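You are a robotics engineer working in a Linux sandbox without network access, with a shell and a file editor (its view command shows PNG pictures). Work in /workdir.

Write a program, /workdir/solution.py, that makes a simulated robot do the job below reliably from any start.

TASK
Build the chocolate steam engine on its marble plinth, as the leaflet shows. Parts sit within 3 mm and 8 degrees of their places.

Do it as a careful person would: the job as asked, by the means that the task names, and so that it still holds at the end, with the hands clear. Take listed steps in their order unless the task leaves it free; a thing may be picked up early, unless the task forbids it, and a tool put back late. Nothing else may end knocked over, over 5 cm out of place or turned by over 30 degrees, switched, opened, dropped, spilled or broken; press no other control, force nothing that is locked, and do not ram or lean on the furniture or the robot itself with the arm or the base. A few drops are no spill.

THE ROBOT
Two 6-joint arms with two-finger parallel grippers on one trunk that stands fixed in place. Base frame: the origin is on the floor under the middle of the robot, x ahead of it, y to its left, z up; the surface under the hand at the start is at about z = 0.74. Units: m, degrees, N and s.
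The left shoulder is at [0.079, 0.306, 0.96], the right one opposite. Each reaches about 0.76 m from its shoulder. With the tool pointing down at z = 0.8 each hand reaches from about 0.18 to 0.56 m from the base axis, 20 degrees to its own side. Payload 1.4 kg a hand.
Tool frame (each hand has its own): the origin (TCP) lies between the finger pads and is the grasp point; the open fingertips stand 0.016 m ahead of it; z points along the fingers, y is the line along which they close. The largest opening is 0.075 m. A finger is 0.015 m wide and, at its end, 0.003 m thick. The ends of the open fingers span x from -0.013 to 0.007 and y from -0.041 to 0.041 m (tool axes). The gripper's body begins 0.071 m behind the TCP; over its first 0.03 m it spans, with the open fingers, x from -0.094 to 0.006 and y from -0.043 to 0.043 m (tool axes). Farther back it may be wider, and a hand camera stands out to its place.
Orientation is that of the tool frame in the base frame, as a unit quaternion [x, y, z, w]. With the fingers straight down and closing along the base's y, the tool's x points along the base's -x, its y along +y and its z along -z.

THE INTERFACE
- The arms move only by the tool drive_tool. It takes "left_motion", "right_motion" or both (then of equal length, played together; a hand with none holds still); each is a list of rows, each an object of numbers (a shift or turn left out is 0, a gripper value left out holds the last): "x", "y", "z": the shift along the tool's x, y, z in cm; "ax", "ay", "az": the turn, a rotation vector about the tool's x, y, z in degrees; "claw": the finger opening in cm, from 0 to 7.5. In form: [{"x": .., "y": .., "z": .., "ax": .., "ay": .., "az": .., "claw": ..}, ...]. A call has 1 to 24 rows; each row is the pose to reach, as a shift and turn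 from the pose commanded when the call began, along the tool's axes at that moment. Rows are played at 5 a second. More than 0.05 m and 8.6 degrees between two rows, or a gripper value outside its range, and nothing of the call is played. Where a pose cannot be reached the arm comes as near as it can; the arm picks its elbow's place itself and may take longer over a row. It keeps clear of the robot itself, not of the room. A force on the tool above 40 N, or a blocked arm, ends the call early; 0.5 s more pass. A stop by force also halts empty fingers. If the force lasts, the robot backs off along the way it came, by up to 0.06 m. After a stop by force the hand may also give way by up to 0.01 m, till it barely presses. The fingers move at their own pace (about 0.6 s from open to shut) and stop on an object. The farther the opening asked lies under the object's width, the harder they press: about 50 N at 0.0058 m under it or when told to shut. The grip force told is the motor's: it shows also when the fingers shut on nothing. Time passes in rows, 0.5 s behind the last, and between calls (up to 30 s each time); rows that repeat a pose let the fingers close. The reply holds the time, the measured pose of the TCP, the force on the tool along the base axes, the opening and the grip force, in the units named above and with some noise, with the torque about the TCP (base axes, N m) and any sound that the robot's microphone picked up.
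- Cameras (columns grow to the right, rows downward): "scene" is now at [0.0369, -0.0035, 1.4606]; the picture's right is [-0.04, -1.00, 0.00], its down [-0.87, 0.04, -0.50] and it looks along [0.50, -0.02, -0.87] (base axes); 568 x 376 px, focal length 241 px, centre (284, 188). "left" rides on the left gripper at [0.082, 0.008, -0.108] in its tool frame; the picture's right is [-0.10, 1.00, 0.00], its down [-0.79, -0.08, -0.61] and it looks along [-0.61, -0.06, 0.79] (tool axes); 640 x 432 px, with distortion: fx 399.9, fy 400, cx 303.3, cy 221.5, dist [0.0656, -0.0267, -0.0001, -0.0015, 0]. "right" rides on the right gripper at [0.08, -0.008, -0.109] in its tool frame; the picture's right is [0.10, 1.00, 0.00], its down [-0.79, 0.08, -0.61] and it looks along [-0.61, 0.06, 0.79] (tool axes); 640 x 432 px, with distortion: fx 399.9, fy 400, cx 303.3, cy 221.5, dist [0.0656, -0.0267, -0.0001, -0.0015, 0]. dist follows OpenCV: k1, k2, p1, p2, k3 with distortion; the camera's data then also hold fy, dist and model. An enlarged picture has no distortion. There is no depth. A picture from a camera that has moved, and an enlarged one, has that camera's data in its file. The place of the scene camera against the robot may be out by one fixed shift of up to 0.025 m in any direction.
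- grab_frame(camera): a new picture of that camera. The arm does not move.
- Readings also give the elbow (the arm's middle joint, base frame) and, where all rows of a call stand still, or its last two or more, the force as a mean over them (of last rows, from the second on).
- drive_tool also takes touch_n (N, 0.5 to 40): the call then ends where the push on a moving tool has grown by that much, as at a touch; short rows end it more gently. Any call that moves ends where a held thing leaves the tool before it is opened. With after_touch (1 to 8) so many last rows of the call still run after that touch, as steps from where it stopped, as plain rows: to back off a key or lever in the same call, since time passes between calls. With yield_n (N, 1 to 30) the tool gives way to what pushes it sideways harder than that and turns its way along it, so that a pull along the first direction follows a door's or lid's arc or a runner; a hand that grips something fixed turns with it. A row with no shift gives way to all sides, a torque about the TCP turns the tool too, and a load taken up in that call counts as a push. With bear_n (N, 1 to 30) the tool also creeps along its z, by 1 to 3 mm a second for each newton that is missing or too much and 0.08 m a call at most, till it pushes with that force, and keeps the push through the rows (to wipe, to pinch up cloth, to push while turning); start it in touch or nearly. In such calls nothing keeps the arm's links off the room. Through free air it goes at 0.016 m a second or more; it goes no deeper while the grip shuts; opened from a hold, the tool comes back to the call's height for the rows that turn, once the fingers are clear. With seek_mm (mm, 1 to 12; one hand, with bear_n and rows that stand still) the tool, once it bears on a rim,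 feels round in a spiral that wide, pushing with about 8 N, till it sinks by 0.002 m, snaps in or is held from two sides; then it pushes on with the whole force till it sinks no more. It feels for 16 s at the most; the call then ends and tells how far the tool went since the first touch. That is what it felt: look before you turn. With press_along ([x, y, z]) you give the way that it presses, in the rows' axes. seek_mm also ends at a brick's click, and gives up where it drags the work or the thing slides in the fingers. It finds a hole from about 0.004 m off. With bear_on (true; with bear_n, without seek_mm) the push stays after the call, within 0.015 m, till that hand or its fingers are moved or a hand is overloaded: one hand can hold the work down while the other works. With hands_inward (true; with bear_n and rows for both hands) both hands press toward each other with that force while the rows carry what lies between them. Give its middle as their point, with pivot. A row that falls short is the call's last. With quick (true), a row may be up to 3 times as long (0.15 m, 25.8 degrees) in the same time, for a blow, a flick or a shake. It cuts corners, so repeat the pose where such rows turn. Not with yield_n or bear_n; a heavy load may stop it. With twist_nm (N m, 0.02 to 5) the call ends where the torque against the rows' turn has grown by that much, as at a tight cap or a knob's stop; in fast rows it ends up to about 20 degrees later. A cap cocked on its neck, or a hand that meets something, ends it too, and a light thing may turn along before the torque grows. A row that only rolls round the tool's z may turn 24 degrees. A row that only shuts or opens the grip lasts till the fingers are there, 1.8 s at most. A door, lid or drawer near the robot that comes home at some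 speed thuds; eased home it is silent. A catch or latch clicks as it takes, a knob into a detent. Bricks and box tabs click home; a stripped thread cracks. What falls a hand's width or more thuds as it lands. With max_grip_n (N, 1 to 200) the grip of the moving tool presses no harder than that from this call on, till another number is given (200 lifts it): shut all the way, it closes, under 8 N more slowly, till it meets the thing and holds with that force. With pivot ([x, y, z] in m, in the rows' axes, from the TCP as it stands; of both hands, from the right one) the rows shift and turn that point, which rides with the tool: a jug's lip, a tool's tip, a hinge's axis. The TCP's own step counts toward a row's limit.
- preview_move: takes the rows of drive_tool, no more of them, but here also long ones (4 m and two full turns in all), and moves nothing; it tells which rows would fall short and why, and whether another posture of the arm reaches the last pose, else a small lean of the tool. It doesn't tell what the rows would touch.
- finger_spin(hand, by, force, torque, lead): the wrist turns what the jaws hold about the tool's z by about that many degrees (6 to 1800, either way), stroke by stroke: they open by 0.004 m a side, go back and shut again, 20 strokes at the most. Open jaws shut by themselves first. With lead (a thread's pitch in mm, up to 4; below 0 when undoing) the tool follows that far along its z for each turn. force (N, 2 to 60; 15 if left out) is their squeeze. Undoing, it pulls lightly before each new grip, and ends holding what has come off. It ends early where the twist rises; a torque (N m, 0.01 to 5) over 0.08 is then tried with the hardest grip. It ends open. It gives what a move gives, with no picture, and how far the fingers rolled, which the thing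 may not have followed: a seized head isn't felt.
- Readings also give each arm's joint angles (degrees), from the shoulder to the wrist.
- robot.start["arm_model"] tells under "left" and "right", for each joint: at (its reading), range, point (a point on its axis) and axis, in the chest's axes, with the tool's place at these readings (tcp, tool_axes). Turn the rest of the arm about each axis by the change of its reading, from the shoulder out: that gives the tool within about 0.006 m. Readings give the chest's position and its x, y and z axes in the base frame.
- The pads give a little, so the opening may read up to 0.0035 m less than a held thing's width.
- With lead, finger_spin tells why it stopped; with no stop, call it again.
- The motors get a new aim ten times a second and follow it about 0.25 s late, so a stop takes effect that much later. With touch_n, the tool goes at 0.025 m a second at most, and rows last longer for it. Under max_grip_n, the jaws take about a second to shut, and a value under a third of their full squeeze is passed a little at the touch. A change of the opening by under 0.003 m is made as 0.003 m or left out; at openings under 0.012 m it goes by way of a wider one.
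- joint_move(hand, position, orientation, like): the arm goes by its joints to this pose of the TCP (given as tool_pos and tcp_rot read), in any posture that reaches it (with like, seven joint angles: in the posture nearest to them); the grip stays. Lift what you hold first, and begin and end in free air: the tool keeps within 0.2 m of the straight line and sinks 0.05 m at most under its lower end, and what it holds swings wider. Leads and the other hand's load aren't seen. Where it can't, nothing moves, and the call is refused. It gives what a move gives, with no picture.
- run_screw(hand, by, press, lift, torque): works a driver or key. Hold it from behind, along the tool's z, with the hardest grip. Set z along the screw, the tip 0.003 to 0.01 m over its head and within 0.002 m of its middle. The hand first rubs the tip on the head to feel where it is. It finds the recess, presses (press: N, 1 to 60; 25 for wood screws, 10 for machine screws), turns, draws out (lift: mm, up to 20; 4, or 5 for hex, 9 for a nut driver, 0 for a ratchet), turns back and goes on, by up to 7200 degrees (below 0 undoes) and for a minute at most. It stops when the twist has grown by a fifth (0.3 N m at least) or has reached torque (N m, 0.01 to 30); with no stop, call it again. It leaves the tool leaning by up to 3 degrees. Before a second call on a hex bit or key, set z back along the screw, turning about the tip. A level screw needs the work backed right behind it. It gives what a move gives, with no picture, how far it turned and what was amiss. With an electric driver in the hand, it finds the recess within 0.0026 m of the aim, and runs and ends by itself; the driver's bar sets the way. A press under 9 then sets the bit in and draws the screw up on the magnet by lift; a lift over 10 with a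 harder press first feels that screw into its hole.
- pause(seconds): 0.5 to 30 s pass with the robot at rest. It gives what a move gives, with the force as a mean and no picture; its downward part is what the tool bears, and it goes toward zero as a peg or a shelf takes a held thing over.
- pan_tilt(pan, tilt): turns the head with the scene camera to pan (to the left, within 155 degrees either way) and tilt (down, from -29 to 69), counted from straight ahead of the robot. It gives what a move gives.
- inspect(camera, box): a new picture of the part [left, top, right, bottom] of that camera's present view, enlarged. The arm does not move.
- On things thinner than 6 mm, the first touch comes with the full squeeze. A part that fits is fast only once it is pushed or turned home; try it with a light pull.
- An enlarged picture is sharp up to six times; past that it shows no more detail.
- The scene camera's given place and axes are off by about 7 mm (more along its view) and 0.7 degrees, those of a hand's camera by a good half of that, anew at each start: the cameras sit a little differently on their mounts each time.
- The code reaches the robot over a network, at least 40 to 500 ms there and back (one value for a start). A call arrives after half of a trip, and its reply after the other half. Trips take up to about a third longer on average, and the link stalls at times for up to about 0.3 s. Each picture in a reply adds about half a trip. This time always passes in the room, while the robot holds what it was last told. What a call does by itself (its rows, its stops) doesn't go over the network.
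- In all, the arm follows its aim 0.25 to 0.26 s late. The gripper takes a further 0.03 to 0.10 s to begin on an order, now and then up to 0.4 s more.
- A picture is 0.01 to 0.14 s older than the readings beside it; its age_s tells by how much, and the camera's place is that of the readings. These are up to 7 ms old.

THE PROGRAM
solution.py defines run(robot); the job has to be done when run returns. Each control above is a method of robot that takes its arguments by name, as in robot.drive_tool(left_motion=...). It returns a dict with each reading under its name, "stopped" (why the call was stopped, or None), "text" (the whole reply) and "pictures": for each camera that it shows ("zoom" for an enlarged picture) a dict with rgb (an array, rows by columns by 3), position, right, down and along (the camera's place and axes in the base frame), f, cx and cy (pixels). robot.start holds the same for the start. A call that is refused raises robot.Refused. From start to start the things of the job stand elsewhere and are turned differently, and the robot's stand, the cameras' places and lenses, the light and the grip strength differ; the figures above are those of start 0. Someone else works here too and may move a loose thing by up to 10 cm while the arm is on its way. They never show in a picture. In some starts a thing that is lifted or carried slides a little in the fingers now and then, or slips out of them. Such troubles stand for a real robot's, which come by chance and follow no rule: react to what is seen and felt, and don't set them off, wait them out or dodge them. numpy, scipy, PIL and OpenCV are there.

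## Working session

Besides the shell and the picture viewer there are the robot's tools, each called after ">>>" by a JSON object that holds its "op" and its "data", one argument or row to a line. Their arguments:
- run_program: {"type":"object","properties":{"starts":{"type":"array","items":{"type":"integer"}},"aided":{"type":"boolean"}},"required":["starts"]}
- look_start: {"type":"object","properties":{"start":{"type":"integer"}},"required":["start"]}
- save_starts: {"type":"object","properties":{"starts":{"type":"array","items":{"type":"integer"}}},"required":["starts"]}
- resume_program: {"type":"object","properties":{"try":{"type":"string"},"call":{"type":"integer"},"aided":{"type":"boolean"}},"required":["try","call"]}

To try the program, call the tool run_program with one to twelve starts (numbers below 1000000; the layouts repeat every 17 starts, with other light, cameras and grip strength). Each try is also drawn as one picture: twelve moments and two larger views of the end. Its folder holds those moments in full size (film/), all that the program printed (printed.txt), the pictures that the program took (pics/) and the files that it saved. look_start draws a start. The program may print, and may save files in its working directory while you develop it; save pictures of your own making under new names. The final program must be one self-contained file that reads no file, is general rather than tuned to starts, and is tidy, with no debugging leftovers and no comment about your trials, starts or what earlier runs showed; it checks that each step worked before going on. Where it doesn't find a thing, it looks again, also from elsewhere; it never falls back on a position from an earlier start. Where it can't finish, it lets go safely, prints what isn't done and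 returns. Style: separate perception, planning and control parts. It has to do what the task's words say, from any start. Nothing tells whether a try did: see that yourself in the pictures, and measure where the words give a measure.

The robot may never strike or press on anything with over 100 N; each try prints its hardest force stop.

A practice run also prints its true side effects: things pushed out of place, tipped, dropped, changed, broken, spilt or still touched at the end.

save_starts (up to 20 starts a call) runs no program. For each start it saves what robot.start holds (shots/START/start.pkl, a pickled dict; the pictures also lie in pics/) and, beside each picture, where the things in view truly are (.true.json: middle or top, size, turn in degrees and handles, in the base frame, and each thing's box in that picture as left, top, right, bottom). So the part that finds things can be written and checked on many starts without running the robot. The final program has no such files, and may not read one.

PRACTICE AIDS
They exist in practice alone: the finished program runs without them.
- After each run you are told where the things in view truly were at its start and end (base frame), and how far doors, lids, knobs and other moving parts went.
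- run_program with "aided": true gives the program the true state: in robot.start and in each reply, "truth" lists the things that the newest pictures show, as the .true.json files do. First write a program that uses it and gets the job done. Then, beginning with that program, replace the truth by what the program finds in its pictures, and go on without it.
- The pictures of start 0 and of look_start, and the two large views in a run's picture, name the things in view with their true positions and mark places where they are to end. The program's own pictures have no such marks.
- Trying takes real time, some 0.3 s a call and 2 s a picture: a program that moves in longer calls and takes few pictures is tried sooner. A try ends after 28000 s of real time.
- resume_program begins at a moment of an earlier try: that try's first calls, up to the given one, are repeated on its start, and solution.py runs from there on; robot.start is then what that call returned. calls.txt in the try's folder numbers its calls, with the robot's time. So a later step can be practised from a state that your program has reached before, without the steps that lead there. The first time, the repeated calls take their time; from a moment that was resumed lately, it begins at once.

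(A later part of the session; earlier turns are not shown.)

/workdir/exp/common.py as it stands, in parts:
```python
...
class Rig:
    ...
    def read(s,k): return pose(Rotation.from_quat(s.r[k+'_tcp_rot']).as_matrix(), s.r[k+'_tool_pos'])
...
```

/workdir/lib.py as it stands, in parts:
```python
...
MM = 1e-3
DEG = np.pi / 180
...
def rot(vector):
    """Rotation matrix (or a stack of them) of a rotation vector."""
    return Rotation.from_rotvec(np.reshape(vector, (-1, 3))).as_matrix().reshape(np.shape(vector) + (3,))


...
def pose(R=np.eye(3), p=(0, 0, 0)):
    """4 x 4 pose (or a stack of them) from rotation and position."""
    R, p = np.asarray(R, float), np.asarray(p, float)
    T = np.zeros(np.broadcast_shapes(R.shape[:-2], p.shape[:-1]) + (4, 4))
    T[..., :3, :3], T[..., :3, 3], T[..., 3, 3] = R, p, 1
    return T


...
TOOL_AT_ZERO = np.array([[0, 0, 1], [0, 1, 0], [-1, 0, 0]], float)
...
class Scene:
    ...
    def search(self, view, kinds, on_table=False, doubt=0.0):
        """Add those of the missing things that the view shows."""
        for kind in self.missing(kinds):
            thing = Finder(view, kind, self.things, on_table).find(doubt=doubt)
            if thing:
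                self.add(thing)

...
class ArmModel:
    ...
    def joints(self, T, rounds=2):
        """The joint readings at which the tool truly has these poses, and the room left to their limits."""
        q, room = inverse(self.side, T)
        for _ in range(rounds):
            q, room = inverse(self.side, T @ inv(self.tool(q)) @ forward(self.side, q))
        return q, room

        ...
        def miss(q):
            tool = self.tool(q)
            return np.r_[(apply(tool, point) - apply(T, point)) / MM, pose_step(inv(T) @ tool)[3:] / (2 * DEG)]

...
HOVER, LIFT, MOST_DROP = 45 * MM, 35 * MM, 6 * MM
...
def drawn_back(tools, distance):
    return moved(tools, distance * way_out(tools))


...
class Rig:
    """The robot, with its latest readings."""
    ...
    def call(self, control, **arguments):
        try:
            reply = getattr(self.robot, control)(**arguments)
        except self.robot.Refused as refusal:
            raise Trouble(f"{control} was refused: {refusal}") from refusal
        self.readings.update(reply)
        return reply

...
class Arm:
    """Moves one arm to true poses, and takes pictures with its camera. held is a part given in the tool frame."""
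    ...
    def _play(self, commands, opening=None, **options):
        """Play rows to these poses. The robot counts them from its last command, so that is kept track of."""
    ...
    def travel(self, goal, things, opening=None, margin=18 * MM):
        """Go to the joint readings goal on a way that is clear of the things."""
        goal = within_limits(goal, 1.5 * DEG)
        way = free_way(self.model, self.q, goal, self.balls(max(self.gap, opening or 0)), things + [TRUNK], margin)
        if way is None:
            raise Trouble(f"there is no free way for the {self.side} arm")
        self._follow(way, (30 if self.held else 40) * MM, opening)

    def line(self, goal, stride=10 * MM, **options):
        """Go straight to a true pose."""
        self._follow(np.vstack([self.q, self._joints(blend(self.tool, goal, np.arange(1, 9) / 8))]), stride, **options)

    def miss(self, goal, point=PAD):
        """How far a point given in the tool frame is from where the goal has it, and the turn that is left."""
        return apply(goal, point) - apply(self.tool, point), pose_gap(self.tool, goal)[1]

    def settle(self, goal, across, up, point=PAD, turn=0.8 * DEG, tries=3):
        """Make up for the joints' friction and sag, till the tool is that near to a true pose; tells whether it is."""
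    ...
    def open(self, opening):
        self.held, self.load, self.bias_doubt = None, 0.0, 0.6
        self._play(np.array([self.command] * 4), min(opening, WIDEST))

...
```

```bash
cd /workdir && cat src/56_scene.py; cat sim.py; cat dry.sh; cat exp/dbg.py; cat ed.py; cat brief.sh L.sh
```

```text
# ======================================================================================
# Perception: keeping track of the things and of the arms' true poses
# ======================================================================================

FIXTURES = [PLINTH, LEAFLET, BOARD, BOARD]
PARTS = sorted((seat.kind for seat in SEATS), key=lambda kind: -kind.shape.radius)
FEW_EDGES = 25
PLACE_MM, PLACE_DEG = 2.6, 7
SEATED_SPREAD = spread_of((0.5 * MM, 0.5 * MM, 0.3 * MM), (0.3 * DEG, 0.3 * DEG, 0.7 * DEG))
SEATED_TURN = np.array([0.5, 0.5, 2.5]) * DEG


def levelled(T, z):
    return pose(turn_between(T[:3, 2], Z) @ T[:3, :3], [T[0, 3], T[1, 3], z])


def without_each(items, others):
    """The items, less one for each of the others."""
    items = list(items)
    for other in others:
        if other in items:
            items.remove(other)
    return items


class Scene:
    """The things known to lie on the table or to sit on the engine."""

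    def __init__(self):
        self.things = []

    def first(self, kind):
        return next((t for t in self.things if t.kind is kind), None)

    def loose(self, kind=None):
        return [t for t in self.things if t.kind in PARTS and t.seat is None and kind in (None, t.kind)]

    def occupant(self, seat):
        return next((t for t in self.things if t.seat is seat), None)

    def engine(self):
        return [self.first(PLINTH)] + [t for t in self.things if t.seat]

    def without(self, thing):
        return [t for t in self.things if t is not thing]

    def missing(self, kinds):
        return without_each(kinds, [thing.kind for thing in self.things])

    def seat_pose(self, seat):
        return self.first(seat.carrier).pose @ shift(np.array(seat.place) * MM)

    def reseat(self):
        """Keep the seated parts level in their seats, and within the play that these leave them."""
        for thing in filter(None, map(self.occupant, SEATS)):
            place = thing.kind.nearest_twin(self.seat_pose(thing.seat), thing.pose)
            play = np.array([thing.seat.play, thing.seat.play, 0.3]) * MM
            turn = np.clip(rotvec(thing.pose[:3, :3] @ place[:3, :3].T), -SEATED_TURN, SEATED_TURN)
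            offset = np.clip(thing.pose[:3, 3] - place[:3, 3], -play, play)
            thing.pose = pose(rot(turn) @ place[:3, :3], place[:3, 3] + offset)

    def is_covered(self, thing):
        """Whether a part of a later step sits on this seated one."""
        return any(t.seat and (t.seat.carrier is thing.kind or (thing.kind, t.kind) == (WHEELSET, FOOTPLATE))
                   for t in self.things)

    def open_seats(self):
        """The empty seats of the first step that isn't done."""
        return next(filter(None, ([seat for seat in step if not self.occupant(seat)] for step in STEPS)), [])

    def add(self, thing):
        thing.spread = resting_spread(thing, 0.5 * MM if thing.kind is PLINTH else 2 * MM,
                                      0.1 * DEG if thing.kind is PLINTH else 2 * MM / thing.shape.radius, tilt=2 * DEG)
        self.things.append(thing)

    def search(self, view, kinds, on_table=False, doubt=0.0):
        """Add those of the missing things that the view shows."""
        for kind in self.missing(kinds):
            thing = Finder(view, kind, self.things, on_table).find(doubt=doubt)
            if thing:
                self.add(thing)

    def relocate_engine(self, view):
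        """Follow the plinth, and what sits on it, if it has been moved; tells how far that was."""
        engine, plinth = self.engine(), self.first(PLINTH)
        kind = Kind("engine", merged_shape(engine), ONCE, [-Z], [], enough_support=0.45)
        finder = Finder(view, kind, [t for t in self.things if t.kind is BOARD], True)
        found = finder.find(rival=Thing(plinth.pose, kind.shape, kind=kind))
        distance = np.linalg.norm(found.corners - apply(plinth.pose, kind.shape.corners), axis=1).max() if found else 0
        if distance < 2.5 * MM:
            return 0.0
        change = found.pose @ inv(plinth.pose)
        for thing in engine:
            thing.pose = change @ thing.pose
        return distance

    def forget_unseen(self, view):
        """Drop the things on the table that the view doesn't show where they are believed to be."""
        for thing in [t for t in self.things if t not in self.engine() and not is_aloft(t)]:
            twin = thing.at(thing.pose, resting_spread(thing, 2 * MM, 3 * DEG))
            if locate_body(view, twin, self.without(thing), [twin.pose], 4 * MM)[0] < thing.kind.enough_support:
                self.things.remove(thing)

    def level(self, view):
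        """Correct the camera's height and tilt till the fixtures, as it sees them, lie flat on the table."""
        self.things = [t for t in self.things if t.kind is not LEAFLET]
        guesses = [(t, t.pose) for t in self.things]
        for thing in self.things:
            thing.pose = levelled(thing.pose, TABLE_Z)
            thing.spread = resting_spread(thing, 50 * MM, 10 * DEG)
        Fit(view, self.things, self.things, [view.camera] + self.things, guesses)
        fixtures, self.things = self.things, []
        for thing in fixtures:
            self.add(thing)
        self.search(view, FIXTURES, True)


def locate_camera(view, things, doubtful=None):
    """Fit a hand camera, and within their spreads the things it shows, but for a doubtful one; gives the fit."""
    shown = [t for t in things if view.may_show(t)]
    marks = [t for t in shown if t.kind is not LEAFLET and t is not doubtful]
    if not marks:
        return None
    centre = min((t.centre for t in marks), key=lambda c: np.linalg.norm(view.project(c) - view.middle))
    distance = max(view.local(centre)[2], 0.1)
    sd = np.sqrt(np.diag(view.camera.spread))
    window = 6 * MM + 3 * np.hypot(sd[:2], distance * sd[4:2:-1]).max()
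    guess = inv(colour_shift(view, marks, distance, window)) @ view.camera.pose
    reaches = np.geomspace(np.clip(0.3 * window, 4 * MM, 10 * MM), 1.2 * MM, 4 if window > 25 * MM else 3)
    return Fit(view, shown, marks, [view.camera] + marks, [(view.camera, guess)], reaches)


def locate_body(view, body, others, guesses, window=10 * MM):
    """Fit one body, from the best of these poses or, if there is a window, of places that far beside them.

    Gives the share of its edges that the picture confirms, and their number.
    """
    prior, shown = body.pose, [t for t in others if t is not body and view.may_show(t)] + [body]
    results = []
    for guess, slide in itertools.product(guesses, (False, True) if window else (False,)):
        if slide:
            guess = colour_shift(view, [Body(guess, body.shape)], view.local(body.centre)[2], window) @ guess
        fit = Fit(view, shown, [body], [body], [(body, guess)], (4 * MM, 2 * MM, 1.2 * MM) if window else (2 * MM, 1.2 * MM))
        share, count = fit.support(body)
        results.append((share - 0.03 * len(results) ** 0.5 - fit.strain() / 200, share, count, body.pose))
        body.pose = prior
        if results[-1][0] > 0.8 or (count < FEW_EDGES and len(results) == 1):
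            break
    _, share, count, body.pose = max(results, key=lambda result: result[0])
    return share, count


def borne_out(view, thing, others):
    """How well another picture bears out a guess at a part's pose, as a factor of about 1 at best."""
    twin = thing.at(thing.pose, level_spread(thing.pose, 2 * MM, 1.5 * MM, 3 * DEG, 5 * DEG))
    fit = Fit(view, [t for t in others if view.may_show(t)] + [twin], [twin], [twin], reaches=(4 * MM, 2 * MM, 1.2 * MM))
    return max(credit(fit, twin), 0.3) if fit.support(twin)[1] >= FEW_EDGES else 0.7


def judge_seating(view, thing, place, others):
    """Whether a picture shows a part in its place (True), not there (False), or leaves it open (None).

    Also gives the pose in which it shows the part, if it does.
    """
    place = thing.kind.nearest_twin(place, thing.pose)
    home = thing.at(place, level_spread(place, 1.2 * MM, 0.3 * MM, 0.7 * DEG, 1.5 * DEG))
    share, count = locate_body(view, home, others, [place], 0)
    if count < FEW_EDGES:
        return None, None
    astray = thing.at(place, level_spread(place, 3 * MM, 4 * MM, 6 * DEG, 6 * DEG))
    guesses = [moved(place, height * MM * Z) for height in (0, 4, 9)]
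    if share < 0.85 and locate_body(view, astray, others, guesses)[0] > max(share + 0.15, 0.6):
        home = astray
    elif share < 0.55:
        return (False if share < 0.3 else None), None
    offset, angle = thing.kind.misfit(home.pose, place)
    return bool(np.linalg.norm(offset) < PLACE_MM * MM and angle < PLACE_DEG * DEG), home.pose


@dataclass(eq=False)
class Held(Thing):
    """A part in the hand, given in the tool frame; anchor is the pose in which it was last found to have settled."""
    anchor: np.ndarray = None
    measured: bool = False


def locate_held(view, held, mount, others):
    """Fit the part in the hand, which mostly stays as it was taken but may slide down or swing between the pads."""
    tool, to_part = view.camera.pose @ inv(mount), shift(-PAD) @ held.anchor
    swing = 2 * DEG if held.shape.spin_axis is not None else 5 * DEG
    steady = spread_of(0.5 * MM, 1 * DEG)
    loose = spread_of((0.9 * MM, 0.6 * MM, 0.9 * MM), (1.5 * DEG, swing, 1.5 * DEG))
    loose[:3, :3] += np.outer(*[2.5 * MM * tool[2, :3] * (1, 0, 1)] * 2)
    stays, slid = [held.at(tool @ held.anchor, spread_seen_from(to_part, spread)) for spread in (steady, loose)]
    view.riders, riders = view.riders[:-1], view.riders
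    share, count = locate_body(view, stays, others, [stays.pose], 0)
    if count >= FEW_EDGES:
        if share > 0.55:
            held.pose = inv(tool) @ stays.pose
        if share < 0.85 or not held.measured or pose_gap(held.pose, held.anchor)[0] > 1.2 * MM:
            swings = shift(PAD) @ pose(rot(np.array([0, -12, 12, -25, 25])[:, None] * DEG * Y)) @ shift(-PAD)
            better, count = locate_body(view, slid, others, tool @ swings @ held.anchor)
            moves = not held.measured or pose_gap(tool @ held.anchor, slid.pose)[0] > 1.5 * MM
            if count >= FEW_EDGES and better > max(0.55, share + (-0.03 if moves else 0.1)):
                held.pose = held.anchor = inv(tool) @ slid.pose
                held.measured = True
    view.riders = riders


def measure_mount(view, gap):
    """The hand camera's pose in the tool frame, from where it sees the open fingers; None if it doesn't."""
    tips, roots = [Body(np.eye(4), shape) for shape in finger_shapes(gap)]
    camera = view.camera
    camera.spread = spread_of((3 * MM, 3 * MM, 5 * MM), 0.3 * DEG)
    guess = inv(colour_shift(view, [tips], 0.13, 12 * MM)) @ camera.pose
    fit = Fit(view, [tips, roots], [tips], [camera], [(camera, guess)], np.geomspace(6 * MM, 1.2 * MM, 4))
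    return camera.pose if fit.support(tips)[0] > 0.7 else None


class ArmModel:
    """Learns from the hand camera how the tool's true pose differs from the one the joint readings give.

    Its state: joint offsets, the joints' sag under load, shift and tilt of the arm's base, and a
    remainder at the tool that fades as the arm moves on.
    """
    OFFSETS, SAG, SHIFT, TILT, REST = np.split(np.arange(21), [6, 10, 13, 15])
    DOUBT = np.r_[[2 * DEG] * 6, np.array([3, 3, 8, 8]) * DEG, 15 * MM, 15 * MM, 3 * MM, [0.3 * DEG] * 2,
                  [1.5 * MM] * 3, [0.3 * DEG] * 3]

    def __init__(self, side):
        self.side, self.mount, self.mount_measured = side, nominal_mount(side), False
        self.state, self.covariance = np.zeros(21), np.diag(self.DOUBT ** 2)
        self.last_q = np.zeros(6)

    def _fading(self, q):
        return np.exp(-np.linalg.norm(q - self.last_q, axis=-1, keepdims=True) / 0.8)

    def _tool(self, q, state):
        points, T = arm_chain(self.side, q)
        across = np.stack([-np.sin(q[..., 0]), np.cos(q[..., 0]), 0 * q[..., 0]], -1)
        axes = np.stack([across] * 3 + [unit(np.cross(points[..., 3, :] - points[..., 2, :], across))], -2)
        levers = np.sum(np.cross(T[..., None, :3, 3] - points, -Z) * axes, -1)
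        bent = q + state[self.OFFSETS]
        bent[..., 1:5] += levers * state[self.SAG]
        base = ARM_BASE[self.side]
        moved = pose(rot([*state[self.TILT], 0]), base + state[self.SHIFT]) @ shift(-base)
        return moved @ forward(self.side, bent) @ step_pose(state[self.REST] * self._fading(q))

    def tool(self, q):
        """The true tool poses at these joint readings."""
        return self._tool(q, self.state)

    def joints(self, T, rounds=2):
        """The joint readings at which the tool truly has these poses, and the room left to their limits."""
        q, room = inverse(self.side, T)
        for _ in range(rounds):
            q, room = inverse(self.side, T @ inv(self.tool(q)) @ forward(self.side, q))
        return q, room

    def camera(self, q):
        """Take note that the arm has moved to q; gives its camera, with the spread of what is known of it."""
        keep = np.ones(21)
        keep[self.REST] = min(self._fading(q)[0], 0.98)
        self.state[self.REST] *= self._fading(q)
        self.covariance = self.covariance * np.outer(keep, keep) + np.diag((1 - keep ** 2) * self.DOUBT ** 2)
        self.last_q = q
        expected = self.tool(q) @ self.mount
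        nudged = np.array([self._tool(q, self.state + nudge) @ self.mount for nudge in 1e-4 * np.eye(21)])
        self.slopes = pose_step(inv(expected) @ nudged).T / 1e-4
        return Body(expected, None, self.slopes @ self.covariance @ self.slopes.T)

    def shake(self, doubt):
        """Allow for the scene having shifted against the arm by about that much."""
        self.covariance[self.SHIFT[:2], self.SHIFT[:2]] += doubt ** 2

    def nearest_joints(self, T, point):
        """Joint readings, within the limits, that take a point of the tool where pose T has it, turned as alike as can be."""
        def miss(q):
            tool = self.tool(q)
            return np.r_[(apply(tool, point) - apply(T, point)) / MM, pose_step(inv(T) @ tool)[3:] / (2 * DEG)]

        q = self.joints(T)[0]
        low, high = within_limits(np.array([[-np.pi], [np.pi]]), 1.5 * DEG)
        if (q > low).all() and (q < high).all():
            return q
        return least_squares(miss, within_limits(q, 2 * DEG), bounds=(low, high), x_scale=DEG, max_nfev=12).x

    def learn(self, camera, spread):
        """Take in where a picture showed that camera to be."""
        gain = self.covariance @ self.slopes.T @ np.linalg.inv(camera.spread)
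        self.covariance -= gain @ (camera.spread - spread) @ gain.T
        for _ in range(3):
            self.state += gain @ pose_step(inv(self.tool(self.last_q) @ self.mount) @ camera.pose)
"""Perceived scenes (state*.pkl) for planner tests."""
from rec import *
def state_of(f):
    if isinstance(f,int): f=(sorted(glob.glob(f'runs/01[7-9]_start{f}/state0*.pkl')+glob.glob(f'runs/02*_start{f}/state0*.pkl'))[2:3] or sorted(glob.glob(f'runs/*_start{f}/state.pkl')))[0]
    S=pickle.load(open(f,'rb')); sc=Scene(); models=[]
    for n,T,seat,*_ in S['things']:
        t=Thing(T,KINDS[n].shape,kind=KINDS[n],seat=None if seat is None else SEATS[seat]); sc.add(t)
    if f.endswith('state.pkl'):
      for t in sc.loose():
        if t.pose[2,2]>.9: t.pose=leaning(levelled(t.pose,t.pose[2,3]),t.shape,sc.things)
    for side in SIDES:
        m=ArmModel(side); m.state,m.covariance,m.mount,m.last_q=S['arms'][side][:4]; models.append(m)
    return sc,models
def dry(s,only=None):
    sc,models=state_of(s); out=[]; T0=time.time()
    for seat in SEATS:
        if sc.occupant(seat): continue
        c=sc.loose(seat.kind)
        if not c: sc.things.append(Thing(sc.seat_pose(seat),seat.kind.shape,None,seat.kind,seat)); continue
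        t=c[0]; o=seat.kind.name[:4]+':'
        for n in range(4 if only is None or seat.kind.name[:4] in only else 0):
            t0=time.time(); P=TransferPlanner(sc,models,t,[seat]); p=P.plan(); dt=time.time()-t0
            if p is None:
                P._use(grasps_of(t.kind,5*DEG)+reaching_grasps(t.pose,t.kind,models)); r=[]
                for st in (Station(P,t.pose,source=True),Station(P,moved(sc.seat_pose(seat),max((0,*seat.slides))*MM*Z),seat=seat)):
                    n0=int(np.isfinite(st.cost).sum())
                    for arm in (0,1):
                        for _ in range(60):
                            if (np.isfinite(st.cost[arm])&~st.checked[arm]).any(): st.check(arm,P.fees)
                    r.append(f'{int((np.isfinite(st.cost)&st.checked).sum())}/{n0}')
                o+=f'FAIL[{r[0]},{r[1]}]'; break
            o+=f"{p.side[0]}{p.cost:.0f}"+(f"({dt:.0f}s)" if dt>5 else '')+('' if p.seat else '>')
            t.pose=p.goal
            if p.seat: break
        t.pose=sc.seat_pose(seat); t.seat=seat
        if not o.endswith(':'): out.append(o)
    print(s,' '.join(out),f'{time.time()-T0:.0f}s',flush=True)
def until(s,name,nth=0):
    """The scene when that part's turn has come."""
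    sc,models=state_of(s)
    for seat in SEATS:
        if sc.occupant(seat): continue
        c=sc.loose(seat.kind)
        if seat.kind.name.startswith(name):
            if nth==0: return sc,models,c[0],seat
            nth-=1
        if not c: sc.things.append(Thing(sc.seat_pose(seat),seat.kind.shape,None,seat.kind,seat)); continue
        c[0].pose=sc.seat_pose(seat); c[0].seat=seat
def why(s,name,where,nth=0,slide=0):
    sc,models,t,seat=until(s,name,nth); P=TransferPlanner(sc,models,t,[seat])
    P._use(grasps_of(t.kind,5*DEG)+(reaching_grasps(moved(t.pose,P.sunk),t.kind,models) if where=='source' else []))
    st=P._source() if where=='source' else Station(P,moved(sc.seat_pose(seat),slide*MM*Z),seat=seat)
    c=apply(st.pose,t.shape.centre); print(f'== {s} {name} {where} at',(c*1e3).round(),'x-axis',st.pose[:3,0],'z',st.pose[:3,2],'r',[round(np.linalg.norm((c-ARM_BASE[m.side]-m.state[m.SHIFT])[:2])*1e3) for m in models])
    for arm in (0,1):
        g,k=np.nonzero(np.isfinite(st.cost[arm]))
        if not len(g): continue
        tools=st.tools(g,k); q,room=models[arm].joints(tools,1); room2=np.min([models[arm].joints(T,1)[1] for T in (drawn_back(tools,HOVER),moved(tools,LIFT*Z))],0)
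        ok=np.flatnonzero((room>0)&(np.abs(q[:,4])<70*DEG)); print(' arm',arm,len(g),'reach',len(ok),'best room',round(room.max()/DEG,1))
        if len(ok)>1500: ok=np.random.default_rng(0).choice(ok,1500,False)
        rows=[]
        for i in ok:
            B=hand_balls(round(st.openings[g[i]],3)); sw=np.stack([drawn_back(tools[i],d*HOVER) for d in (0,.2,.5,1)]+[moved(tools[i],LIFT*.4*Z)])
            d={'floor':clearance(sw[:1],B,P.boards,5*MM)[0],'self':clearance(sw[:4],B,[Body(st.pose,t.shape)],5*MM,False).min()}
            for o in P.obstacles:
                if np.linalg.norm(o.centre-c)<.45 or o is TRUNK: d[getattr(o,'kind',None) and o.kind.name or 'trunk']=min(d.get(getattr(o,'kind',None) and o.kind.name,1),clearance(sw,B,[o],5*MM,False).min())
            rows.append((min(min(d.values())*1e3,room[i]/DEG-2,room2[i]/DEG-2),i,d))
        for m,i,d in sorted(rows,key=lambda r:-r[0])[:3]:
            print(f'   {m:.1f} room {room[i]/DEG:.0f}/{room2[i]/DEG:.0f} q',(q[i]/DEG).round(),f'tilt {np.arccos(-tools[i,2,2])/DEG:.0f} w{P.widths[g[i]]*1e3:.0f}',{n:round(v*1e3,1) for n,v in d.items() if v<3e-3})
def seat_cost(sc,models,seat,step=10,tilt_max=None):
    t=Thing(shift([0,0,-1]),seat.kind.shape,kind=seat.kind); sc2=Scene(); sc2.things=[x for x in sc.things if x.seat or x.kind in FIXTURES]
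    P=TransferPlanner(sc2,models,t,[seat]); P._use(grasps_of(t.kind,step*DEG)); best=np.inf,None
    for h in (0,*seat.slides):
        st=Station(P,moved(sc.seat_pose(seat),h*MM*Z),(h/5)**2,seat)
        for arm in (0,1):
            for _ in range(30):
                c=st.cost[arm]+P.fees[:,None]+st.fee; i=np.unravel_index(c.argmin(),c.shape)
                if c[i]>=best[0]: break
                if st.checked[arm][i]: best=c[i],f'{SIDES[arm][0]}h{h}t{np.arccos(-st.tools(*i)[2,2])/DEG:.0f}'; break
                st.check(arm,P.fees)
    return f'{best[0]:.0f}{best[1] or ""}'
#!/bin/bash
# dry.sh "[starts a]" "[starts b]" only
cd /workdir
for k in 1 2; do timeout 560 python3 -c "import sys; sys.path.insert(0,'/workdir')
from sim import *
for s in ${!k}: dry(s,${3:-None})" > tmp/o$k 2>&1 & done; wait; cat tmp/o1 tmp/o2
# ---- development add-on: logging and overlays
import time, pickle, traceback
_T0=time.process_time(); _LOG=open('log.txt','w'); _REC=open('looks.pkl','wb'); _N=[0]; _B=[None]; _CALLS=[0]
np.set_printoptions(precision=1,suppress=True,linewidth=200)
_U=np.r_[[1e3]*3,[1/DEG]*3]
def log(*a):
    print(f'[{_CALLS[0]:4d}]',*[' '.join(str(x).split()).replace('[ ','[').replace(' ]',']') for x in a],file=_LOG,flush=True)
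def dump_things(things): return [(t.kind.name,t.pose,SEATS.index(t.seat) if t.seat else None,t.spread) for t in things]
def dump_held(a): return a.held and (a.held.kind.name,a.held.pose,a.held_width)
def dump_state(b): return dict(things=dump_things(b.scene.things),arms={s:(a.model.state.copy(),a.model.covariance.copy(),a.model.mount,a.model.last_q,a.tint,a.q,a.gap,dump_held(a)) for s,a in b.arms.items()},head=b.watcher.head.camera and b.watcher.head.camera.pose,barred=list(b.barred),active=b.active and b.active.side)
def wrap(cls,name):
    def deco(f):
        old=getattr(cls,name); setattr(cls,name,lambda *a,**k:f(old,*a,**k))
    return deco
def record(view,**k):
    _N[0]+=1; cv2.imwrite(f'look{_N[0]:03d}.jpg',np.clip(view.raw+.5,0,255).astype(np.uint8)[...,::-1],[cv2.IMWRITE_JPEG_QUALITY,96,cv2.IMWRITE_JPEG_SAMPLING_FACTOR,cv2.IMWRITE_JPEG_SAMPLING_FACTOR_444])
    pickle.dump(dict(n=_N[0],f=view.f,centre=view.middle+.5,tint=view.table_colour[:2],prior=view.prior,camera=view.camera.pose,things=dump_things(_B[0].scene.things),**k),_REC); _REC.flush()
@wrap(View,'__init__')
def _(old,self,rgb,*a): old(self,rgb,*a); self.raw=rgb; self.prior=(self.camera.pose,self.camera.spread)
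@wrap(Builder,'__init__')
def _(old,self,robot): old(self,robot); _B[0]=self
@wrap(Rig,'call')
def _(old,self,control,**k):
    _CALLS[0]+=1; r=old(self,control,**k)
    if r.get('stopped') or 'as far as' in r.get('text',''): log('STOP',r.get('stopped'),[l for l in r['text'].split('\n') if 'as far' in l])
    for l in r.get('text','').split('\n'):
        if 'sound' in l.lower() or 'heard' in l.lower(): log('SOUND',l)
    return r
@wrap(Trouble,'__init__')
def _(old,self,*a): old(self,*a); a and log('TROUBLE',*a)
_lh=locate_held; _lb=locate_body; _H=[None]
def locate_body(*a,**k): r=_lb(*a,**k); _H[0]=(round(r[0],2),r[1]); return r
@wrap(Watcher,'look')
def _(old,self,arm,*a,**k):
    before=arm.tool; g=dump_held(arm); T=dump_things(self.scene.things); view,fit=old(self,arm,*a,**k)
    record(view,before=T,held0=g,held=dump_held(arm),gap=arm.gap,mount=arm.model.mount,side=arm.side,q=arm.q)
    d=pose_step(inv(before)@arm.tool)*_U
    s=' '.join(f'{t.kind.name[:4]}:{fit.support(t)[0]:.2f}/{fit.support(t)[1]}' for t in fit.edges if fit.support(t)[1]>25 and fit.support(t)[0]<.55) if fit else 'NO FIT'
    h=f'held {_H[0][0]:.2f}/{_H[0][1]} {pose_step(arm.held.pose@inv(g[1]))*_U}' if arm.held and g else ''
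    log(f' look{_N[0]} d={np.linalg.norm(d[:3]):.1f}mm {np.linalg.norm(d[3:]):.1f}deg sup {fit.overall_support(fit.edges)[0] if fit else 0:.2f}',s,h); return view,fit
@wrap(Head,'view')
def _(old,self): v=old(self); self.last=v; return v
@wrap(Watcher,'survey')
def _(old,self,*a):
    old(self,*a); record(self.head.last); log(f'SURVEY{_N[0]} missing',[k.name for k in self.scene.missing(FIXTURES+PARTS)])
@wrap(Watcher,'measure_hand')
def _(old,self,arm): r=old(self,arm); log('mount',r,pose_step(inv(nominal_mount(arm.side))@arm.model.mount)*_U); return r
def _F(a): return np.array(a._read("ft_force")).round()
@wrap(Arm,'settle')
def _(old,self,goal,across,up,point=PAD,*a,**k):
    n=_CALLS[0]; m0=self.miss(goal,point); r=old(self,goal,across,up,point,*a,**k); m=self.miss(goal,point)
    if _CALLS[0]>n: log(f'settle {r} n={_CALLS[0]-n} to {m[0]*1e3} {m[1]/DEG:.1f}')
    return r
@wrap(Arm,'travel')
def _(old,self,goal,*a,**k):
    old(self,goal,*a,**k); m=self.miss(self.model.tool(goal)); log(f'travel {self.side[0]} q={(goal/DEG).round().astype(int)} miss {m[0]*1e3} {m[1]/DEG:.1f}')
def tstr(T):
    ax=T[:3,2]; return f'({T[0,3]*1e3:.0f},{T[1,3]*1e3:.0f},{T[2,3]*1e3:.0f}) {np.arccos(np.clip(abs(ax[2]),0,1))/DEG:.0f}{"v" if ax[2]<0 else "^"} yaw{np.arctan2(T[1,0],T[0,0])/DEG:.0f}'
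@wrap(TransferPlanner,'plan')
def _(old,self,in_hand=None):
    t0=time.process_time(); p=old(self,in_hand)
    log(f'PLAN {self.kind.name} {"in hand" if in_hand else tstr(self.thing.pose)} ->',p and f'{p.side[0]} cost {p.cost:.1f} w{p.grasp.width*1e3:.0f} {"seat%d"%SEATS.index(p.seat) if p.seat else "table"} {tstr(p.goal@p.grasp.tool)}'+('' if in_hand else f' from {tstr(p.taking(self.thing))}'),f'{time.process_time()-t0:.0f}s'); return p
@wrap(Arm,'close')
def _(old,self,f): T=self.tool; old(self,f); log(f'CLOSE gap {self.gap*1e3:.1f} F {self._read("grasp_force")} moved {pose_step(inv(T)@self.tool)[:3]*1e3}')
@wrap(Arm,'line')
def _(old,self,goal,*a,**k):
    old(self,goal,*a,**k); m=self.miss(goal); log(f'line miss {m[0]*1e3} {m[1]/DEG:.1f} F={_F(self)}')
@wrap(Arm,'bear')
def _(old,self,load):
    T=self.tool; old(self,load)
    if load<0 or pose_gap(T,self.tool)[0]>1*MM: log(f'PRESS {load} went {(self.tool-T)[:3,3]*1e3} F={_F(self)}')
@wrap(Scene,'relocate_engine')
def _(old,self,v): r=old(self,v); log(f'ENGINE moved {r*1e3:.1f}'); return r
@wrap(Scene,'forget_unseen')
def _(old,self,v): T=list(self.things); old(self,v); log('FORGOT',[t.kind.name for t in T if t not in self.things])
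@wrap(Watcher,'identify')
def _(old,self,arm,t):
    T=t.pose; n=_N[0]; old(self,arm,t); o,a=t.kind.misfit(t.pose,T); log(f'identified {t.kind.name} {o*1e3} {a/DEG:.1f} views {_N[0]-n}')
@wrap(Builder,'lower')
def _(old,self,arm,goal,entry):
    r=old(self,arm,goal,entry); o,a=arm.held.kind.misfit(arm.tool@arm.held.pose,goal()); log(f'LOWERED {r} {self.scene.first(PLINTH).pose[:3,:3].T@o*1e3} {a/DEG:.1f}'); return r
_js=judge_seating
def judge_seating(view,t,place,others):
    r=_js(view,t,place,others)
    if r[0] is not True: log('  verdict',t.kind.name,r[0],_H[0],r[1] is not None and _B[0].scene.first(PLINTH).pose[:3,:3].T@t.kind.misfit(r[1],place)[0]*1e3,r[1] is not None and round(t.kind.misfit(r[1],place)[1]/DEG))
    return r
@wrap(Watcher,'check_seat')
def _(old,self,arm,t,seat):
    try: old(self,arm,t,seat)
    finally: o,a=t.kind.misfit(t.pose,self.scene.seat_pose(seat)); log(f'SEATED {t.seat is not None} {t.kind.name} {self.scene.first(PLINTH).pose[:3,:3].T@o*1e3} {a/DEG:.1f}')
@wrap(Watcher,'inspect_engine')
def _(old,self,arm): log('INSPECT'); old(self,arm)
@wrap(Builder,'advance')
def _(old,self):
    pickle.dump(dump_state(self),open(f'state{_CALLS[0]:04d}.pkl','wb')); old(self)
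_run=run
def run(robot):
    try: _run(robot)
    except BaseException: traceback.print_exc(); log('CRASH',traceback.format_exc())
    log('END open',[s.kind.name for s in SEATS if not _B[0].scene.occupant(s)],f'cpu {time.process_time()-_T0:.0f}')
class Ed:
    def __init__(s,p): s.p='/workdir/src/'+p; s.t=open(s.p).read()
    def __call__(s,a,b):
        assert s.t.count(a)==1,(s.t.count(a),a); s.t=s.t.replace(a,b); return s
    def between(s,a,b,new):
        """replace from the start of a up to the start of b"""
        assert s.t.count(a)==1,(s.t.count(a),a); i=s.t.index(a); j=s.t.index(b,i+1) if b else len(s.t); s.t=s.t[:i]+new+s.t[j:]; return s
    def __enter__(s): return s
    def __exit__(s,e,*a):
        if e is None: open(s.p,'w').write(s.t)
#!/bin/bash
# brief.sh RUN [pattern]
for d in /workdir/runs/$1*; do echo "== $(basename $d)"; grep -E "${2:-TROUBLE|SEATED|LOWERED|PRESS|STOP|SOUND|CRASH|END|SURVEY}" $d/log.txt | cut -c1-${3:-150}; done
L () 
{ 
    awk -F'[][]' -v a=$2 -v b=$3 '$2+0>=a && $2+0<=b' runs/$1/log.txt | cut -c1-140 | grep -E "${4:-look|LOWER|SEAT|PLAN|CLOSE}";
    echo
}
```

```bash
cd /workdir && python3 build.py && ./dry.sh "[1,2,4,7,23]" "[8,10,14,15,16]"; cat build.py; ls runs | tr '\n' ' '
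```

```text
1 whee:l0 whee:l0 whee:l0 foot:l1 boil:l11>l0 bunk:l2 cab:l3 lamp:l9(13s) funn:r3 stea:r7 sand:r2 truf:l3 truf:l3 roof:l2 24s
2 whee:l0 whee:l0 whee:l0 foot:l8 boil:l0 bunk:r14 cab:l1 lamp:r2 funn:r1 stea:r6>l1 sand:l2 truf:r15(18s)>l6 truf:r26(14s) roof:l4 42s
4 whee:r14(6s) whee:l15(6s) whee:l11 foot:l15>l10 boil:l5 bunk:r11(8s)>l2 cab:r8>l4 lamp:r10 funn:l3 stea:l4 sand:l5 truf:r10>l6 truf:l6 roof:l4 29s
7 whee:l0 whee:l0 whee:l1 foot:l6 boil:l19(15s)>r1 bunk:r11 cab:l15(5s)>l1 lamp:r2 funn:r1 stea:r3 sand:l2 truf:r21(7s) truf:FAIL[0/0,4/1324] roof:l9 36s
23 whee:l0 whee:l0 whee:l1 foot:l1 boil:l0 bunk:r4 cab:l2 lamp:r1 funn:r1 stea:r2 sand:r12>l4 truf:r9 truf:r12>l8 roof:l10 16s
8 whee:l6>l0 whee:l0 whee:l0 foot:l4 boil:l10(6s)>l0 bunk:r5>l0 cab:l0 lamp:r12(70s)>l7(7s) funn:l0 stea:l1 sand:l2 truf:l3 truf:l3 roof:l1 94s
10 whee:l0 whee:l0 whee:r0 foot:l13>l1 boil:l7(11s) bunk:r4 cab:r25 lamp:r8>l1 funn:r6 stea:r2 sand:l2 truf:r3 truf:r5 roof:l2 25s
14 whee:l0 whee:l0 whee:l6>l0 foot:l2 boil:l0 bunk:l1 cab:r3 lamp:r6>l1 funn:l1 stea:l1 sand:l4 truf:r4 truf:l5 roof:l8 12s
15 whee:l0 whee:l3 whee:r0 foot:l4 boil:r10 bunk:r1 cab:r1 lamp:r6>l2 funn:r2 stea:r5 truf:r3 truf:r11 roof:r2 12s
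16 whee:l2 whee:l7>l1 whee:l0 foot:l8>l2 boil:l4 bunk:r1 cab:r1 lamp:FAIL[6905/9111,0/2016] funn:r5 stea:r6 sand:r4 truf:r4 truf:l3 roof:FAIL[0/0,958/1305] 17s
"""build.py [main.py] : concatenate src/*.py (+ an experiment) into solution.py; lib.py is always the plain library."""
import sys,glob
parts=''.join(open(f).read() for f in sorted(glob.glob('/workdir/src/*.py')))
open('/workdir/lib.py','w').write(parts)
extra=''.join('\n\n'+open(f).read() for f in sys.argv[1:])
open('/workdir/solution.py','w').write(parts+extra)
002_start1 003_start0 004_start0 006_start0 006_start5 007_start10 007_start11 007_start13 007_start15 008_start13 008_start2 008_start6 009_start0 009_start2 010_start4 011_start1 011_start10 011_start14 011_start15 011_start16 011_start2 011_start7 011_start8 012_start10 012_start2 013_start10 013_start2 014_start1 014_start14 014_start2 015_start14 015_start2 016_start0 016_start11 016_start12 016_start13 016_start3 016_start5 016_start6 016_start9 017_start17 017_start20 017_start22 017_start23 017_start26 017_start28 017_start29 017_start30 
```

```bash
cd /workdir && python3 - <<'E'
import glob,re,numpy as np
M=[]
for f in glob.glob('runs/01[67]_start*/log.txt'):
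    for l in open(f):
        m=re.search(r'CLOSE gap (\S+) F (\S+) moved \[(.*)\]',l)
        if m: M.append([float(m[1]),float(m[2]),*map(float,m[3].split())]+[f])
A=np.array([m[:5] for m in M]); d=np.linalg.norm(A[:,2:],axis=1)
print(len(A),np.percentile(d,[25,50,75,90,97,100]).round(1))
for m in M:
    if np.linalg.norm(m[2:5])>2.5: print(m)
E
sed -n 1,60p src/30_solids.py | grep -n "def \|class " ; grep -n "def \|^class " src/30_solids.py src/50_pictures.py src/52_fitting.py src/54_finding.py; grep -n "def floor_height" -A8 src/54_finding.py
```

```text
212 [0.8 1.4 2.4 3.6 4.9 6.2]
[50.3, 8.0, -0.8, -0.5, 2.6, 'runs/016_start3/log.txt']
[31.9, 9.3, 2.1, -1.7, 1.7, 'runs/016_start6/log.txt']
[47.9, 8.8, 1.8, -1.4, 1.4, 'runs/016_start6/log.txt']
[22.1, 11.3, 1.2, 1.6, 2.9, 'runs/016_start6/log.txt']
[40.1, 20.9, 1.4, -0.6, 5.2, 'runs/016_start13/log.txt']
[52.8, 10.2, 1.7, -1.7, 2.2, 'runs/016_start13/log.txt']
[50.5, 5.8, -1.5, 0.5, -2.1, 'runs/016_start12/log.txt']
[52.8, 22.3, -2.6, -0.3, -0.5, 'runs/016_start12/log.txt']
[52.8, 9.0, 1.3, -1.8, 3.1, 'runs/016_start12/log.txt']
[15.4, 6.5, 0.3, 1.5, -3.9, 'runs/016_start12/log.txt']
[16.9, 10.1, -0.2, -1.4, -2.1, 'runs/016_start12/log.txt']
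[17.9, 4.4, 2.1, -1.2, -3.6, 'runs/016_start12/log.txt']
[52.9, 24.0, 0.7, 0.6, 3.6, 'runs/017_start28/log.txt']
[47.8, 13.9, -1.5, -1.1, -3.0, 'runs/017_start28/log.txt']
[18.1, 3.5, 2.9, -1.2, 2.3, 'runs/017_start28/log.txt']
[17.8, 3.7, 2.9, -1.3, 2.8, 'runs/017_start28/log.txt']
[17.8, 4.4, 3.4, -0.2, 4.5, 'runs/017_start28/log.txt']
[47.8, 9.6, 2.5, -0.8, 2.5, 'runs/017_start23/log.txt']
[0.0, 0.1, -5.4, 2.8, -1.1, 'runs/017_start23/log.txt']
[50.6, 7.4, -3.5, 1.0, -3.4, 'runs/016_start11/log.txt']
[50.4, 12.0, 0.3, 2.4, 4.1, 'runs/017_start26/log.txt']
[50.3, 10.1, 0.1, -1.2, -4.0, 'runs/017_start26/log.txt']
[40.7, 24.9, 1.0, -0.8, -2.7, 'runs/017_start26/log.txt']
[47.8, 9.2, -0.3, -0.1, 3.7, 'runs/017_start26/log.txt']
[15.4, 11.3, 0.3, -1.2, -2.6, 'runs/017_start26/log.txt']
[17.3, 5.4, 0.7, -2.5, -3.4, 'runs/017_start26/log.txt']
[17.4, 5.2, -0.4, -3.5, -3.5, 'runs/017_start26/log.txt']
[50.5, 6.9, -0.9, -0.8, -2.2, 'runs/016_start0/log.txt']
[47.8, 13.4, -1.2, 1.2, -2.5, 'runs/016_start0/log.txt']
[22.2, 7.9, 1.4, 1.6, -3.8, 'runs/016_start0/log.txt']
[50.5, 7.7, 2.0, -1.0, 1.3, 'runs/017_start20/log.txt']
[8.3, 6.1, -1.4, -1.2, -1.7, 'runs/017_start20/log.txt']
[32.5, 12.5, -2.3, -1.6, -1.3, 'runs/017_start20/log.txt']
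[17.5, 6.4, 2.5, -0.0, 2.7, 'runs/017_start20/log.txt']
[47.5, 7.2, -2.1, -0.5, -2.5, 'runs/017_start20/log.txt']
[50.6, 8.1, 1.6, 0.1, 2.0, 'runs/017_start30/log.txt']
[52.8, 13.2, 3.4, -1.0, 2.9, 'runs/017_start30/log.txt']
[40.8, 24.9, -1.2, 2.2, 3.8, 'runs/016_start9/log.txt']
[14.8, 11.9, 0.4, 2.6, -5.2, 'runs/016_start9/log.txt']
[50.4, 11.2, 0.3, 1.3, 2.7, 'runs/017_start29/log.txt']
[47.9, 10.7, -0.3, -0.7, -3.2, 'runs/017_start29/log.txt']
[15.4, 7.1, 4.5, -1.0, 2.2, 'runs/017_start29/log.txt']
[50.4, 10.4, 0.9, -0.9, 2.8, 'runs/017_start17/log.txt']
[50.2, 11.4, -0.4, -0.3, 2.6, 'runs/017_start17/log.txt']
[52.7, 10.8, 0.3, -1.0, 3.1, 'runs/017_start17/log.txt']
[47.2, 12.8, 2.5, 0.4, 2.3, 'runs/017_start17/log.txt']
10:class Piece:
13:    def __init__(self, rings, material):
36:def rectangle(x, y, z, inset=0.0):
41:def span(middle, size):
45:def block(x, y, z, material, bevel=0.0):
51:def along_axis(points, axis):
56:def prism(outline, ends, axis, material):
60:def turned(profile, material, at=(0, 0, 0), axis=2, n=24):
src/30_solids.py:10:class Piece:
src/30_solids.py:13:    def __init__(self, rings, material):
src/30_solids.py:36:def rectangle(x, y, z, inset=0.0):
src/30_solids.py:41:def span(middle, size):
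src/30_solids.py:45:def block(x, y, z, material, bevel=0.0):
src/30_solids.py:51:def along_axis(points, axis):
src/30_solids.py:56:def prism(outline, ends, axis, material):
src/30_solids.py:60:def turned(profile, material, at=(0, 0, 0), axis=2, n=24):
src/30_solids.py:67:class Shape:
src/30_solids.py:70:    def __init__(self, pieces, spin_axis=None):
src/30_solids.py:81:    def cast(self, origin, rays, hits, owner):
src/30_solids.py:99:    def distance(self, points, far):
src/30_solids.py:113:    def surface_points(self, spacing):
src/30_solids.py:120:def spread_of(shift_sd, turn_sd):
src/30_solids.py:125:def spread_seen_from(T, spread):
src/30_solids.py:134:class Body:
src/30_solids.py:141:    def centre(self):
src/30_solids.py:145:    def corners(self):
src/30_solids.py:149:def merged_shape(bodies):
src/30_solids.py:155:class Hits:
src/30_solids.py:158:    def __init__(self, origin, rays, bodies):
src/50_pictures.py:24:def colour_features(rgb):
src/50_pictures.py:28:def table_tint(rgb):
src/50_pictures.py:40:def table_brightness(rgb, tint):
src/50_pictures.py:48:def stitch(whole, details, scale):
src/50_pictures.py:63:class View:
src/50_pictures.py:66:    def __init__(self, rgb, f, centre, camera, tint, riders=()):
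src/50_pictures.py:74:    def eye(self):
src/50_pictures.py:77:    def local(self, points):
src/50_pictures.py:80:    def pixels(self, local):
src/50_pictures.py:83:    def project(self, points):
src/50_pictures.py:86:    def rays(self, pixels):
src/50_pictures.py:90:    def at_height(self, pixel, z):
src/50_pictures.py:94:    def holds(self, pixels, margin=0.0):
src/50_pictures.py:97:    def may_show(self, body):
src/50_pictures.py:101:    def placed_riders(self):
src/50_pictures.py:104:    def cast(self, pixels, bodies):
src/50_pictures.py:107:    def colours(self, pixels):
src/50_pictures.py:111:    def likeness(self, rgb):
src/50_pictures.py:120:    def chart(self, stride):
src/50_pictures.py:128:    def covered(self, bodies, stride):
src/50_pictures.py:141:class Template:
src/50_pictures.py:144:    def __init__(self, view, bodies, stride, margin=0):
src/50_pictures.py:155:    def slide(self, gain, window):
src/50_pictures.py:170:def gain_chart(view, stride, hiding):
src/50_pictures.py:175:def stride_for(view, body):
src/52_fitting.py:10:class Edges:
src/52_fitting.py:16:    def __init__(self, view, body, bodies, reach, swell=0.0, most=300):
src/52_fitting.py:22:    def _sample(self, bodies, most):
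src/52_fitting.py:53:    def _search(self, reach):
src/52_fitting.py:64:    def _plausible(self, profile):
src/52_fitting.py:72:    def match(self, width):
src/52_fitting.py:81:    def linearise(self, width):
src/52_fitting.py:94:    def support(self):
src/52_fitting.py:100:    def crease_support(self):
src/52_fitting.py:107:def spin_lock(shape):
src/52_fitting.py:113:class Fit:
src/52_fitting.py:119:    def __init__(self, view, bodies, measured, free, guesses=(), reaches=(6 * MM, 2.5 * MM, 1.2 * MM)):
src/52_fitting.py:131:    def _step(self, width):
src/52_fitting.py:155:    def strain(self):
src/52_fitting.py:160:    def spread(self, body):
src/52_fitting.py:163:    def support(self, body):
src/52_fitting.py:166:    def overall_support(self, bodies):
src/52_fitting.py:171:    def undo(self, bodies):
src/52_fitting.py:176:def colour_shift(view, bodies, distance, window):
src/54_finding.py:7:def floor_height(points, things):
src/54_finding.py:15:def is_aloft(thing):
src/54_finding.py:20:def level_spread(T, across, up, tilt, turn):
src/54_finding.py:25:def resting_spread(thing, across, turn, doubt=0.0, tilt=5 * DEG):
src/54_finding.py:32:def leaning(T, shape, things):
src/54_finding.py:44:def table_outline(view, stride):
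src/54_finding.py:55:def credit(fit, thing):
src/54_finding.py:60:class Finder:
src/54_finding.py:63:    def __init__(self, view, kind, known, on_table=False):
src/54_finding.py:73:    def _laid(self, rest, pixel):
src/54_finding.py:81:    def spots(self, most=6):
src/54_finding.py:94:    def _slid(self, rest, pixel, share):
src/54_finding.py:99:    def _guesses(self, spot, most):
src/54_finding.py:112:    def _let_down(self, thing):
src/54_finding.py:120:    def _rate(self, thing, doubt, reach):
src/54_finding.py:131:    def candidates(self, spots=None, doubt=0.0, rival=None, most=5):
src/54_finding.py:146:    def find(self, **options):
src/54_finding.py:152:def alike(thing, other):
7:def floor_height(points, things):
8-    """Height of the table or board under these points."""
9-    on_board = np.zeros(points.shape[:-1], bool)
10-    for board in (t for t in things if t.kind is BOARD):
11-        on_board |= np.all(np.abs(apply(inv(board.pose), points)[..., :2]) < board.shape.high[:2], -1)
12-    return TABLE_Z + BOARD_HEIGHT * on_board
13-
14-
15-def is_aloft(thing):
```

```bash
cd /workdir && python3 - <<'E'
import glob,re,numpy as np
M={}
for f in glob.glob('runs/01[67]_start*/log.txt'):
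    L=open(f).read().split('\n')
    for i,l in enumerate(L):
        m=re.search(r'CLOSE gap (\S+) F (\S+) moved \[(.*)\]',l)
        if m:
            key=('settle' if 'settle' in L[i-1] else 'look', 'settle' if 'settle' in L[i-2] or ('settle' in L[i-1] and 'settle' in L[i-3]) else 'line')
            M.setdefault(key,[]).append(np.linalg.norm(list(map(float,m[3].split()))))
for k,d in M.items(): print(k,len(d),np.percentile(d,[25,50,75,90,100]).round(1))
E
grep -B5 "moved \[3.4 -0.2 4.5\]" runs/017_start28/log.txt | cut -c1-140; grep -B5 "moved \[4.5 -1. 2.2\]" runs/017_start29/log.txt | cut -c1-140;  grep -B5 "moved \[0.4 2.6 -5.2\]" runs/016_start9/log.txt | cut -c1-140; sed -n 100,125p runs/017_start28/calls.txt | cut -c1-150
```

```text
('settle', 'line') 37 [0.9 1.4 2.4 4.  5.6]
('look', 'line') 56 [1.4 1.9 2.8 3.8 5.4]
('settle', 'settle') 56 [0.8 1.2 2.4 3.4 6.2]
('look', 'settle') 63 [0.5 1.  1.7 2.9 4.4]
[ 631] look116 d=0.1mm 0.1deg sup 0.91  
[ 632] settle True n=1 to [0.4 -0.6 0.4] 0.4
[ 634] CLOSE gap 17.8 F 3.7 moved [2.9 -1.3 2.8]
[ 638] look117 d=0.3mm 0.1deg sup 0.93  
[ 639] settle True n=1 to [0.8 -0. -1.] 0.1
[ 641] CLOSE gap 17.8 F 4.4 moved [3.4 -0.2 4.5]
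[ 353] identified lamp [-1.9 0.9 0.9] 0.9 views 1
[ 354] line miss [-0.7 -0.5 -0.8] 0.3 F=[-2. 2. -0.]
[ 357] look67 d=1.2mm 0.1deg sup 0.97  
[ 358] line miss [-0.5 0.6 -0.5] 0.3 F=[-2. 2. 0.]
[ 361] look68 d=0.7mm 0.2deg sup 0.96  
[ 363] CLOSE gap 15.4 F 7.1 moved [4.5 -1. 2.2]
[ 389] look75 d=1.1mm 0.2deg sup 0.95  
[ 390] line miss [0.5 -1.9 1.5] 0.6 F=[-4. 5. 2.]
[ 391] settle True n=1 to [-0.5 0.9 -0.7] 0.2
[ 394] look76 d=0.8mm 0.2deg sup 0.80  
[ 395] settle True n=1 to [0.1 0.7 -0.5] 0.2
[ 397] CLOSE gap 14.8 F 11.9 moved [0.4 2.6 -5.2]
100 150.7 s drive_tool
101 151.8 s pause
102 151.8 s inspect
103 151.9 s inspect
104 154.0 s drive_tool
105 155.1 s pause
106 157.0 s drive_tool
107 158.1 s pause
108 158.1 s inspect
109 158.2 s inspect
110 163.6 s drive_tool
111 164.6 s pause
112 164.7 s inspect
113 164.7 s inspect
114 167.3 s drive_tool
115 168.7 s drive_tool
116 169.8 s pause
117 169.8 s inspect
118 169.9 s inspect
119 172.3 s drive_tool
120 174.7 s drive_tool
121 175.7 s pause
122 175.8 s inspect
123 175.9 s inspect
124 177.9 s drive_tool
125 179.4 s drive_tool
```

```bash
cd /workdir && mkdir -p exp && cat > exp/creep.py <<'E'
np.set_printoptions(precision=1,suppress=True,linewidth=200)
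def run(robot):
    rig=Rig(robot); arm=Arm(rig,'left'); rng=np.random.default_rng(1)
    for k in range(5):
        tilt=(0,30,50,20,45)[k]*DEG; r=(.35,.5,.62,.45,.58)[k]
        T=pose(rot((np.pi/2-tilt)*Y)@rot(rng.uniform(-1,1)*X)@TOOL_AT_ZERO,[.06+r,.3,.88])
        arm.travel(arm.model.joints(drawn_back(T,HOVER))[0],[],30*MM)
        arm.line(drawn_back(T,27*MM)); arm.settle(drawn_back(T,27*MM),2*MM,2*MM); arm.line(T); arm.settle(T,1*MM,1*MM)
        P=arm.tool; o=[]; t0=rig.readings['t']
        def rec(n): o.append(f"{n}@{rig.readings['t']-t0:.1f}{(arm.tool-P)[:3,3]*1e3}")
        print(k,'miss',arm.miss(T)[0]*1e3,'cmd',(arm.command-arm.reading)[:3,3]*1e3)
        for s in (.5,1,3): rig.call('pause',seconds=s); rec('p')
        arm._play(np.array([arm.command]*3)); rec('same')
        arm._play(np.array([arm.command]*2),0,max_grip_n=10); rec('close')
        rig.call('pause',seconds=.5); rec('p')
        arm.open(30*MM); rec('open')
        arm._play(np.array([arm.command]*2),0,max_grip_n=10); rec('close')
        print('  ',' '.join(o))
E
python3 build.py exp/creep.py
```

```text
(no output)
```

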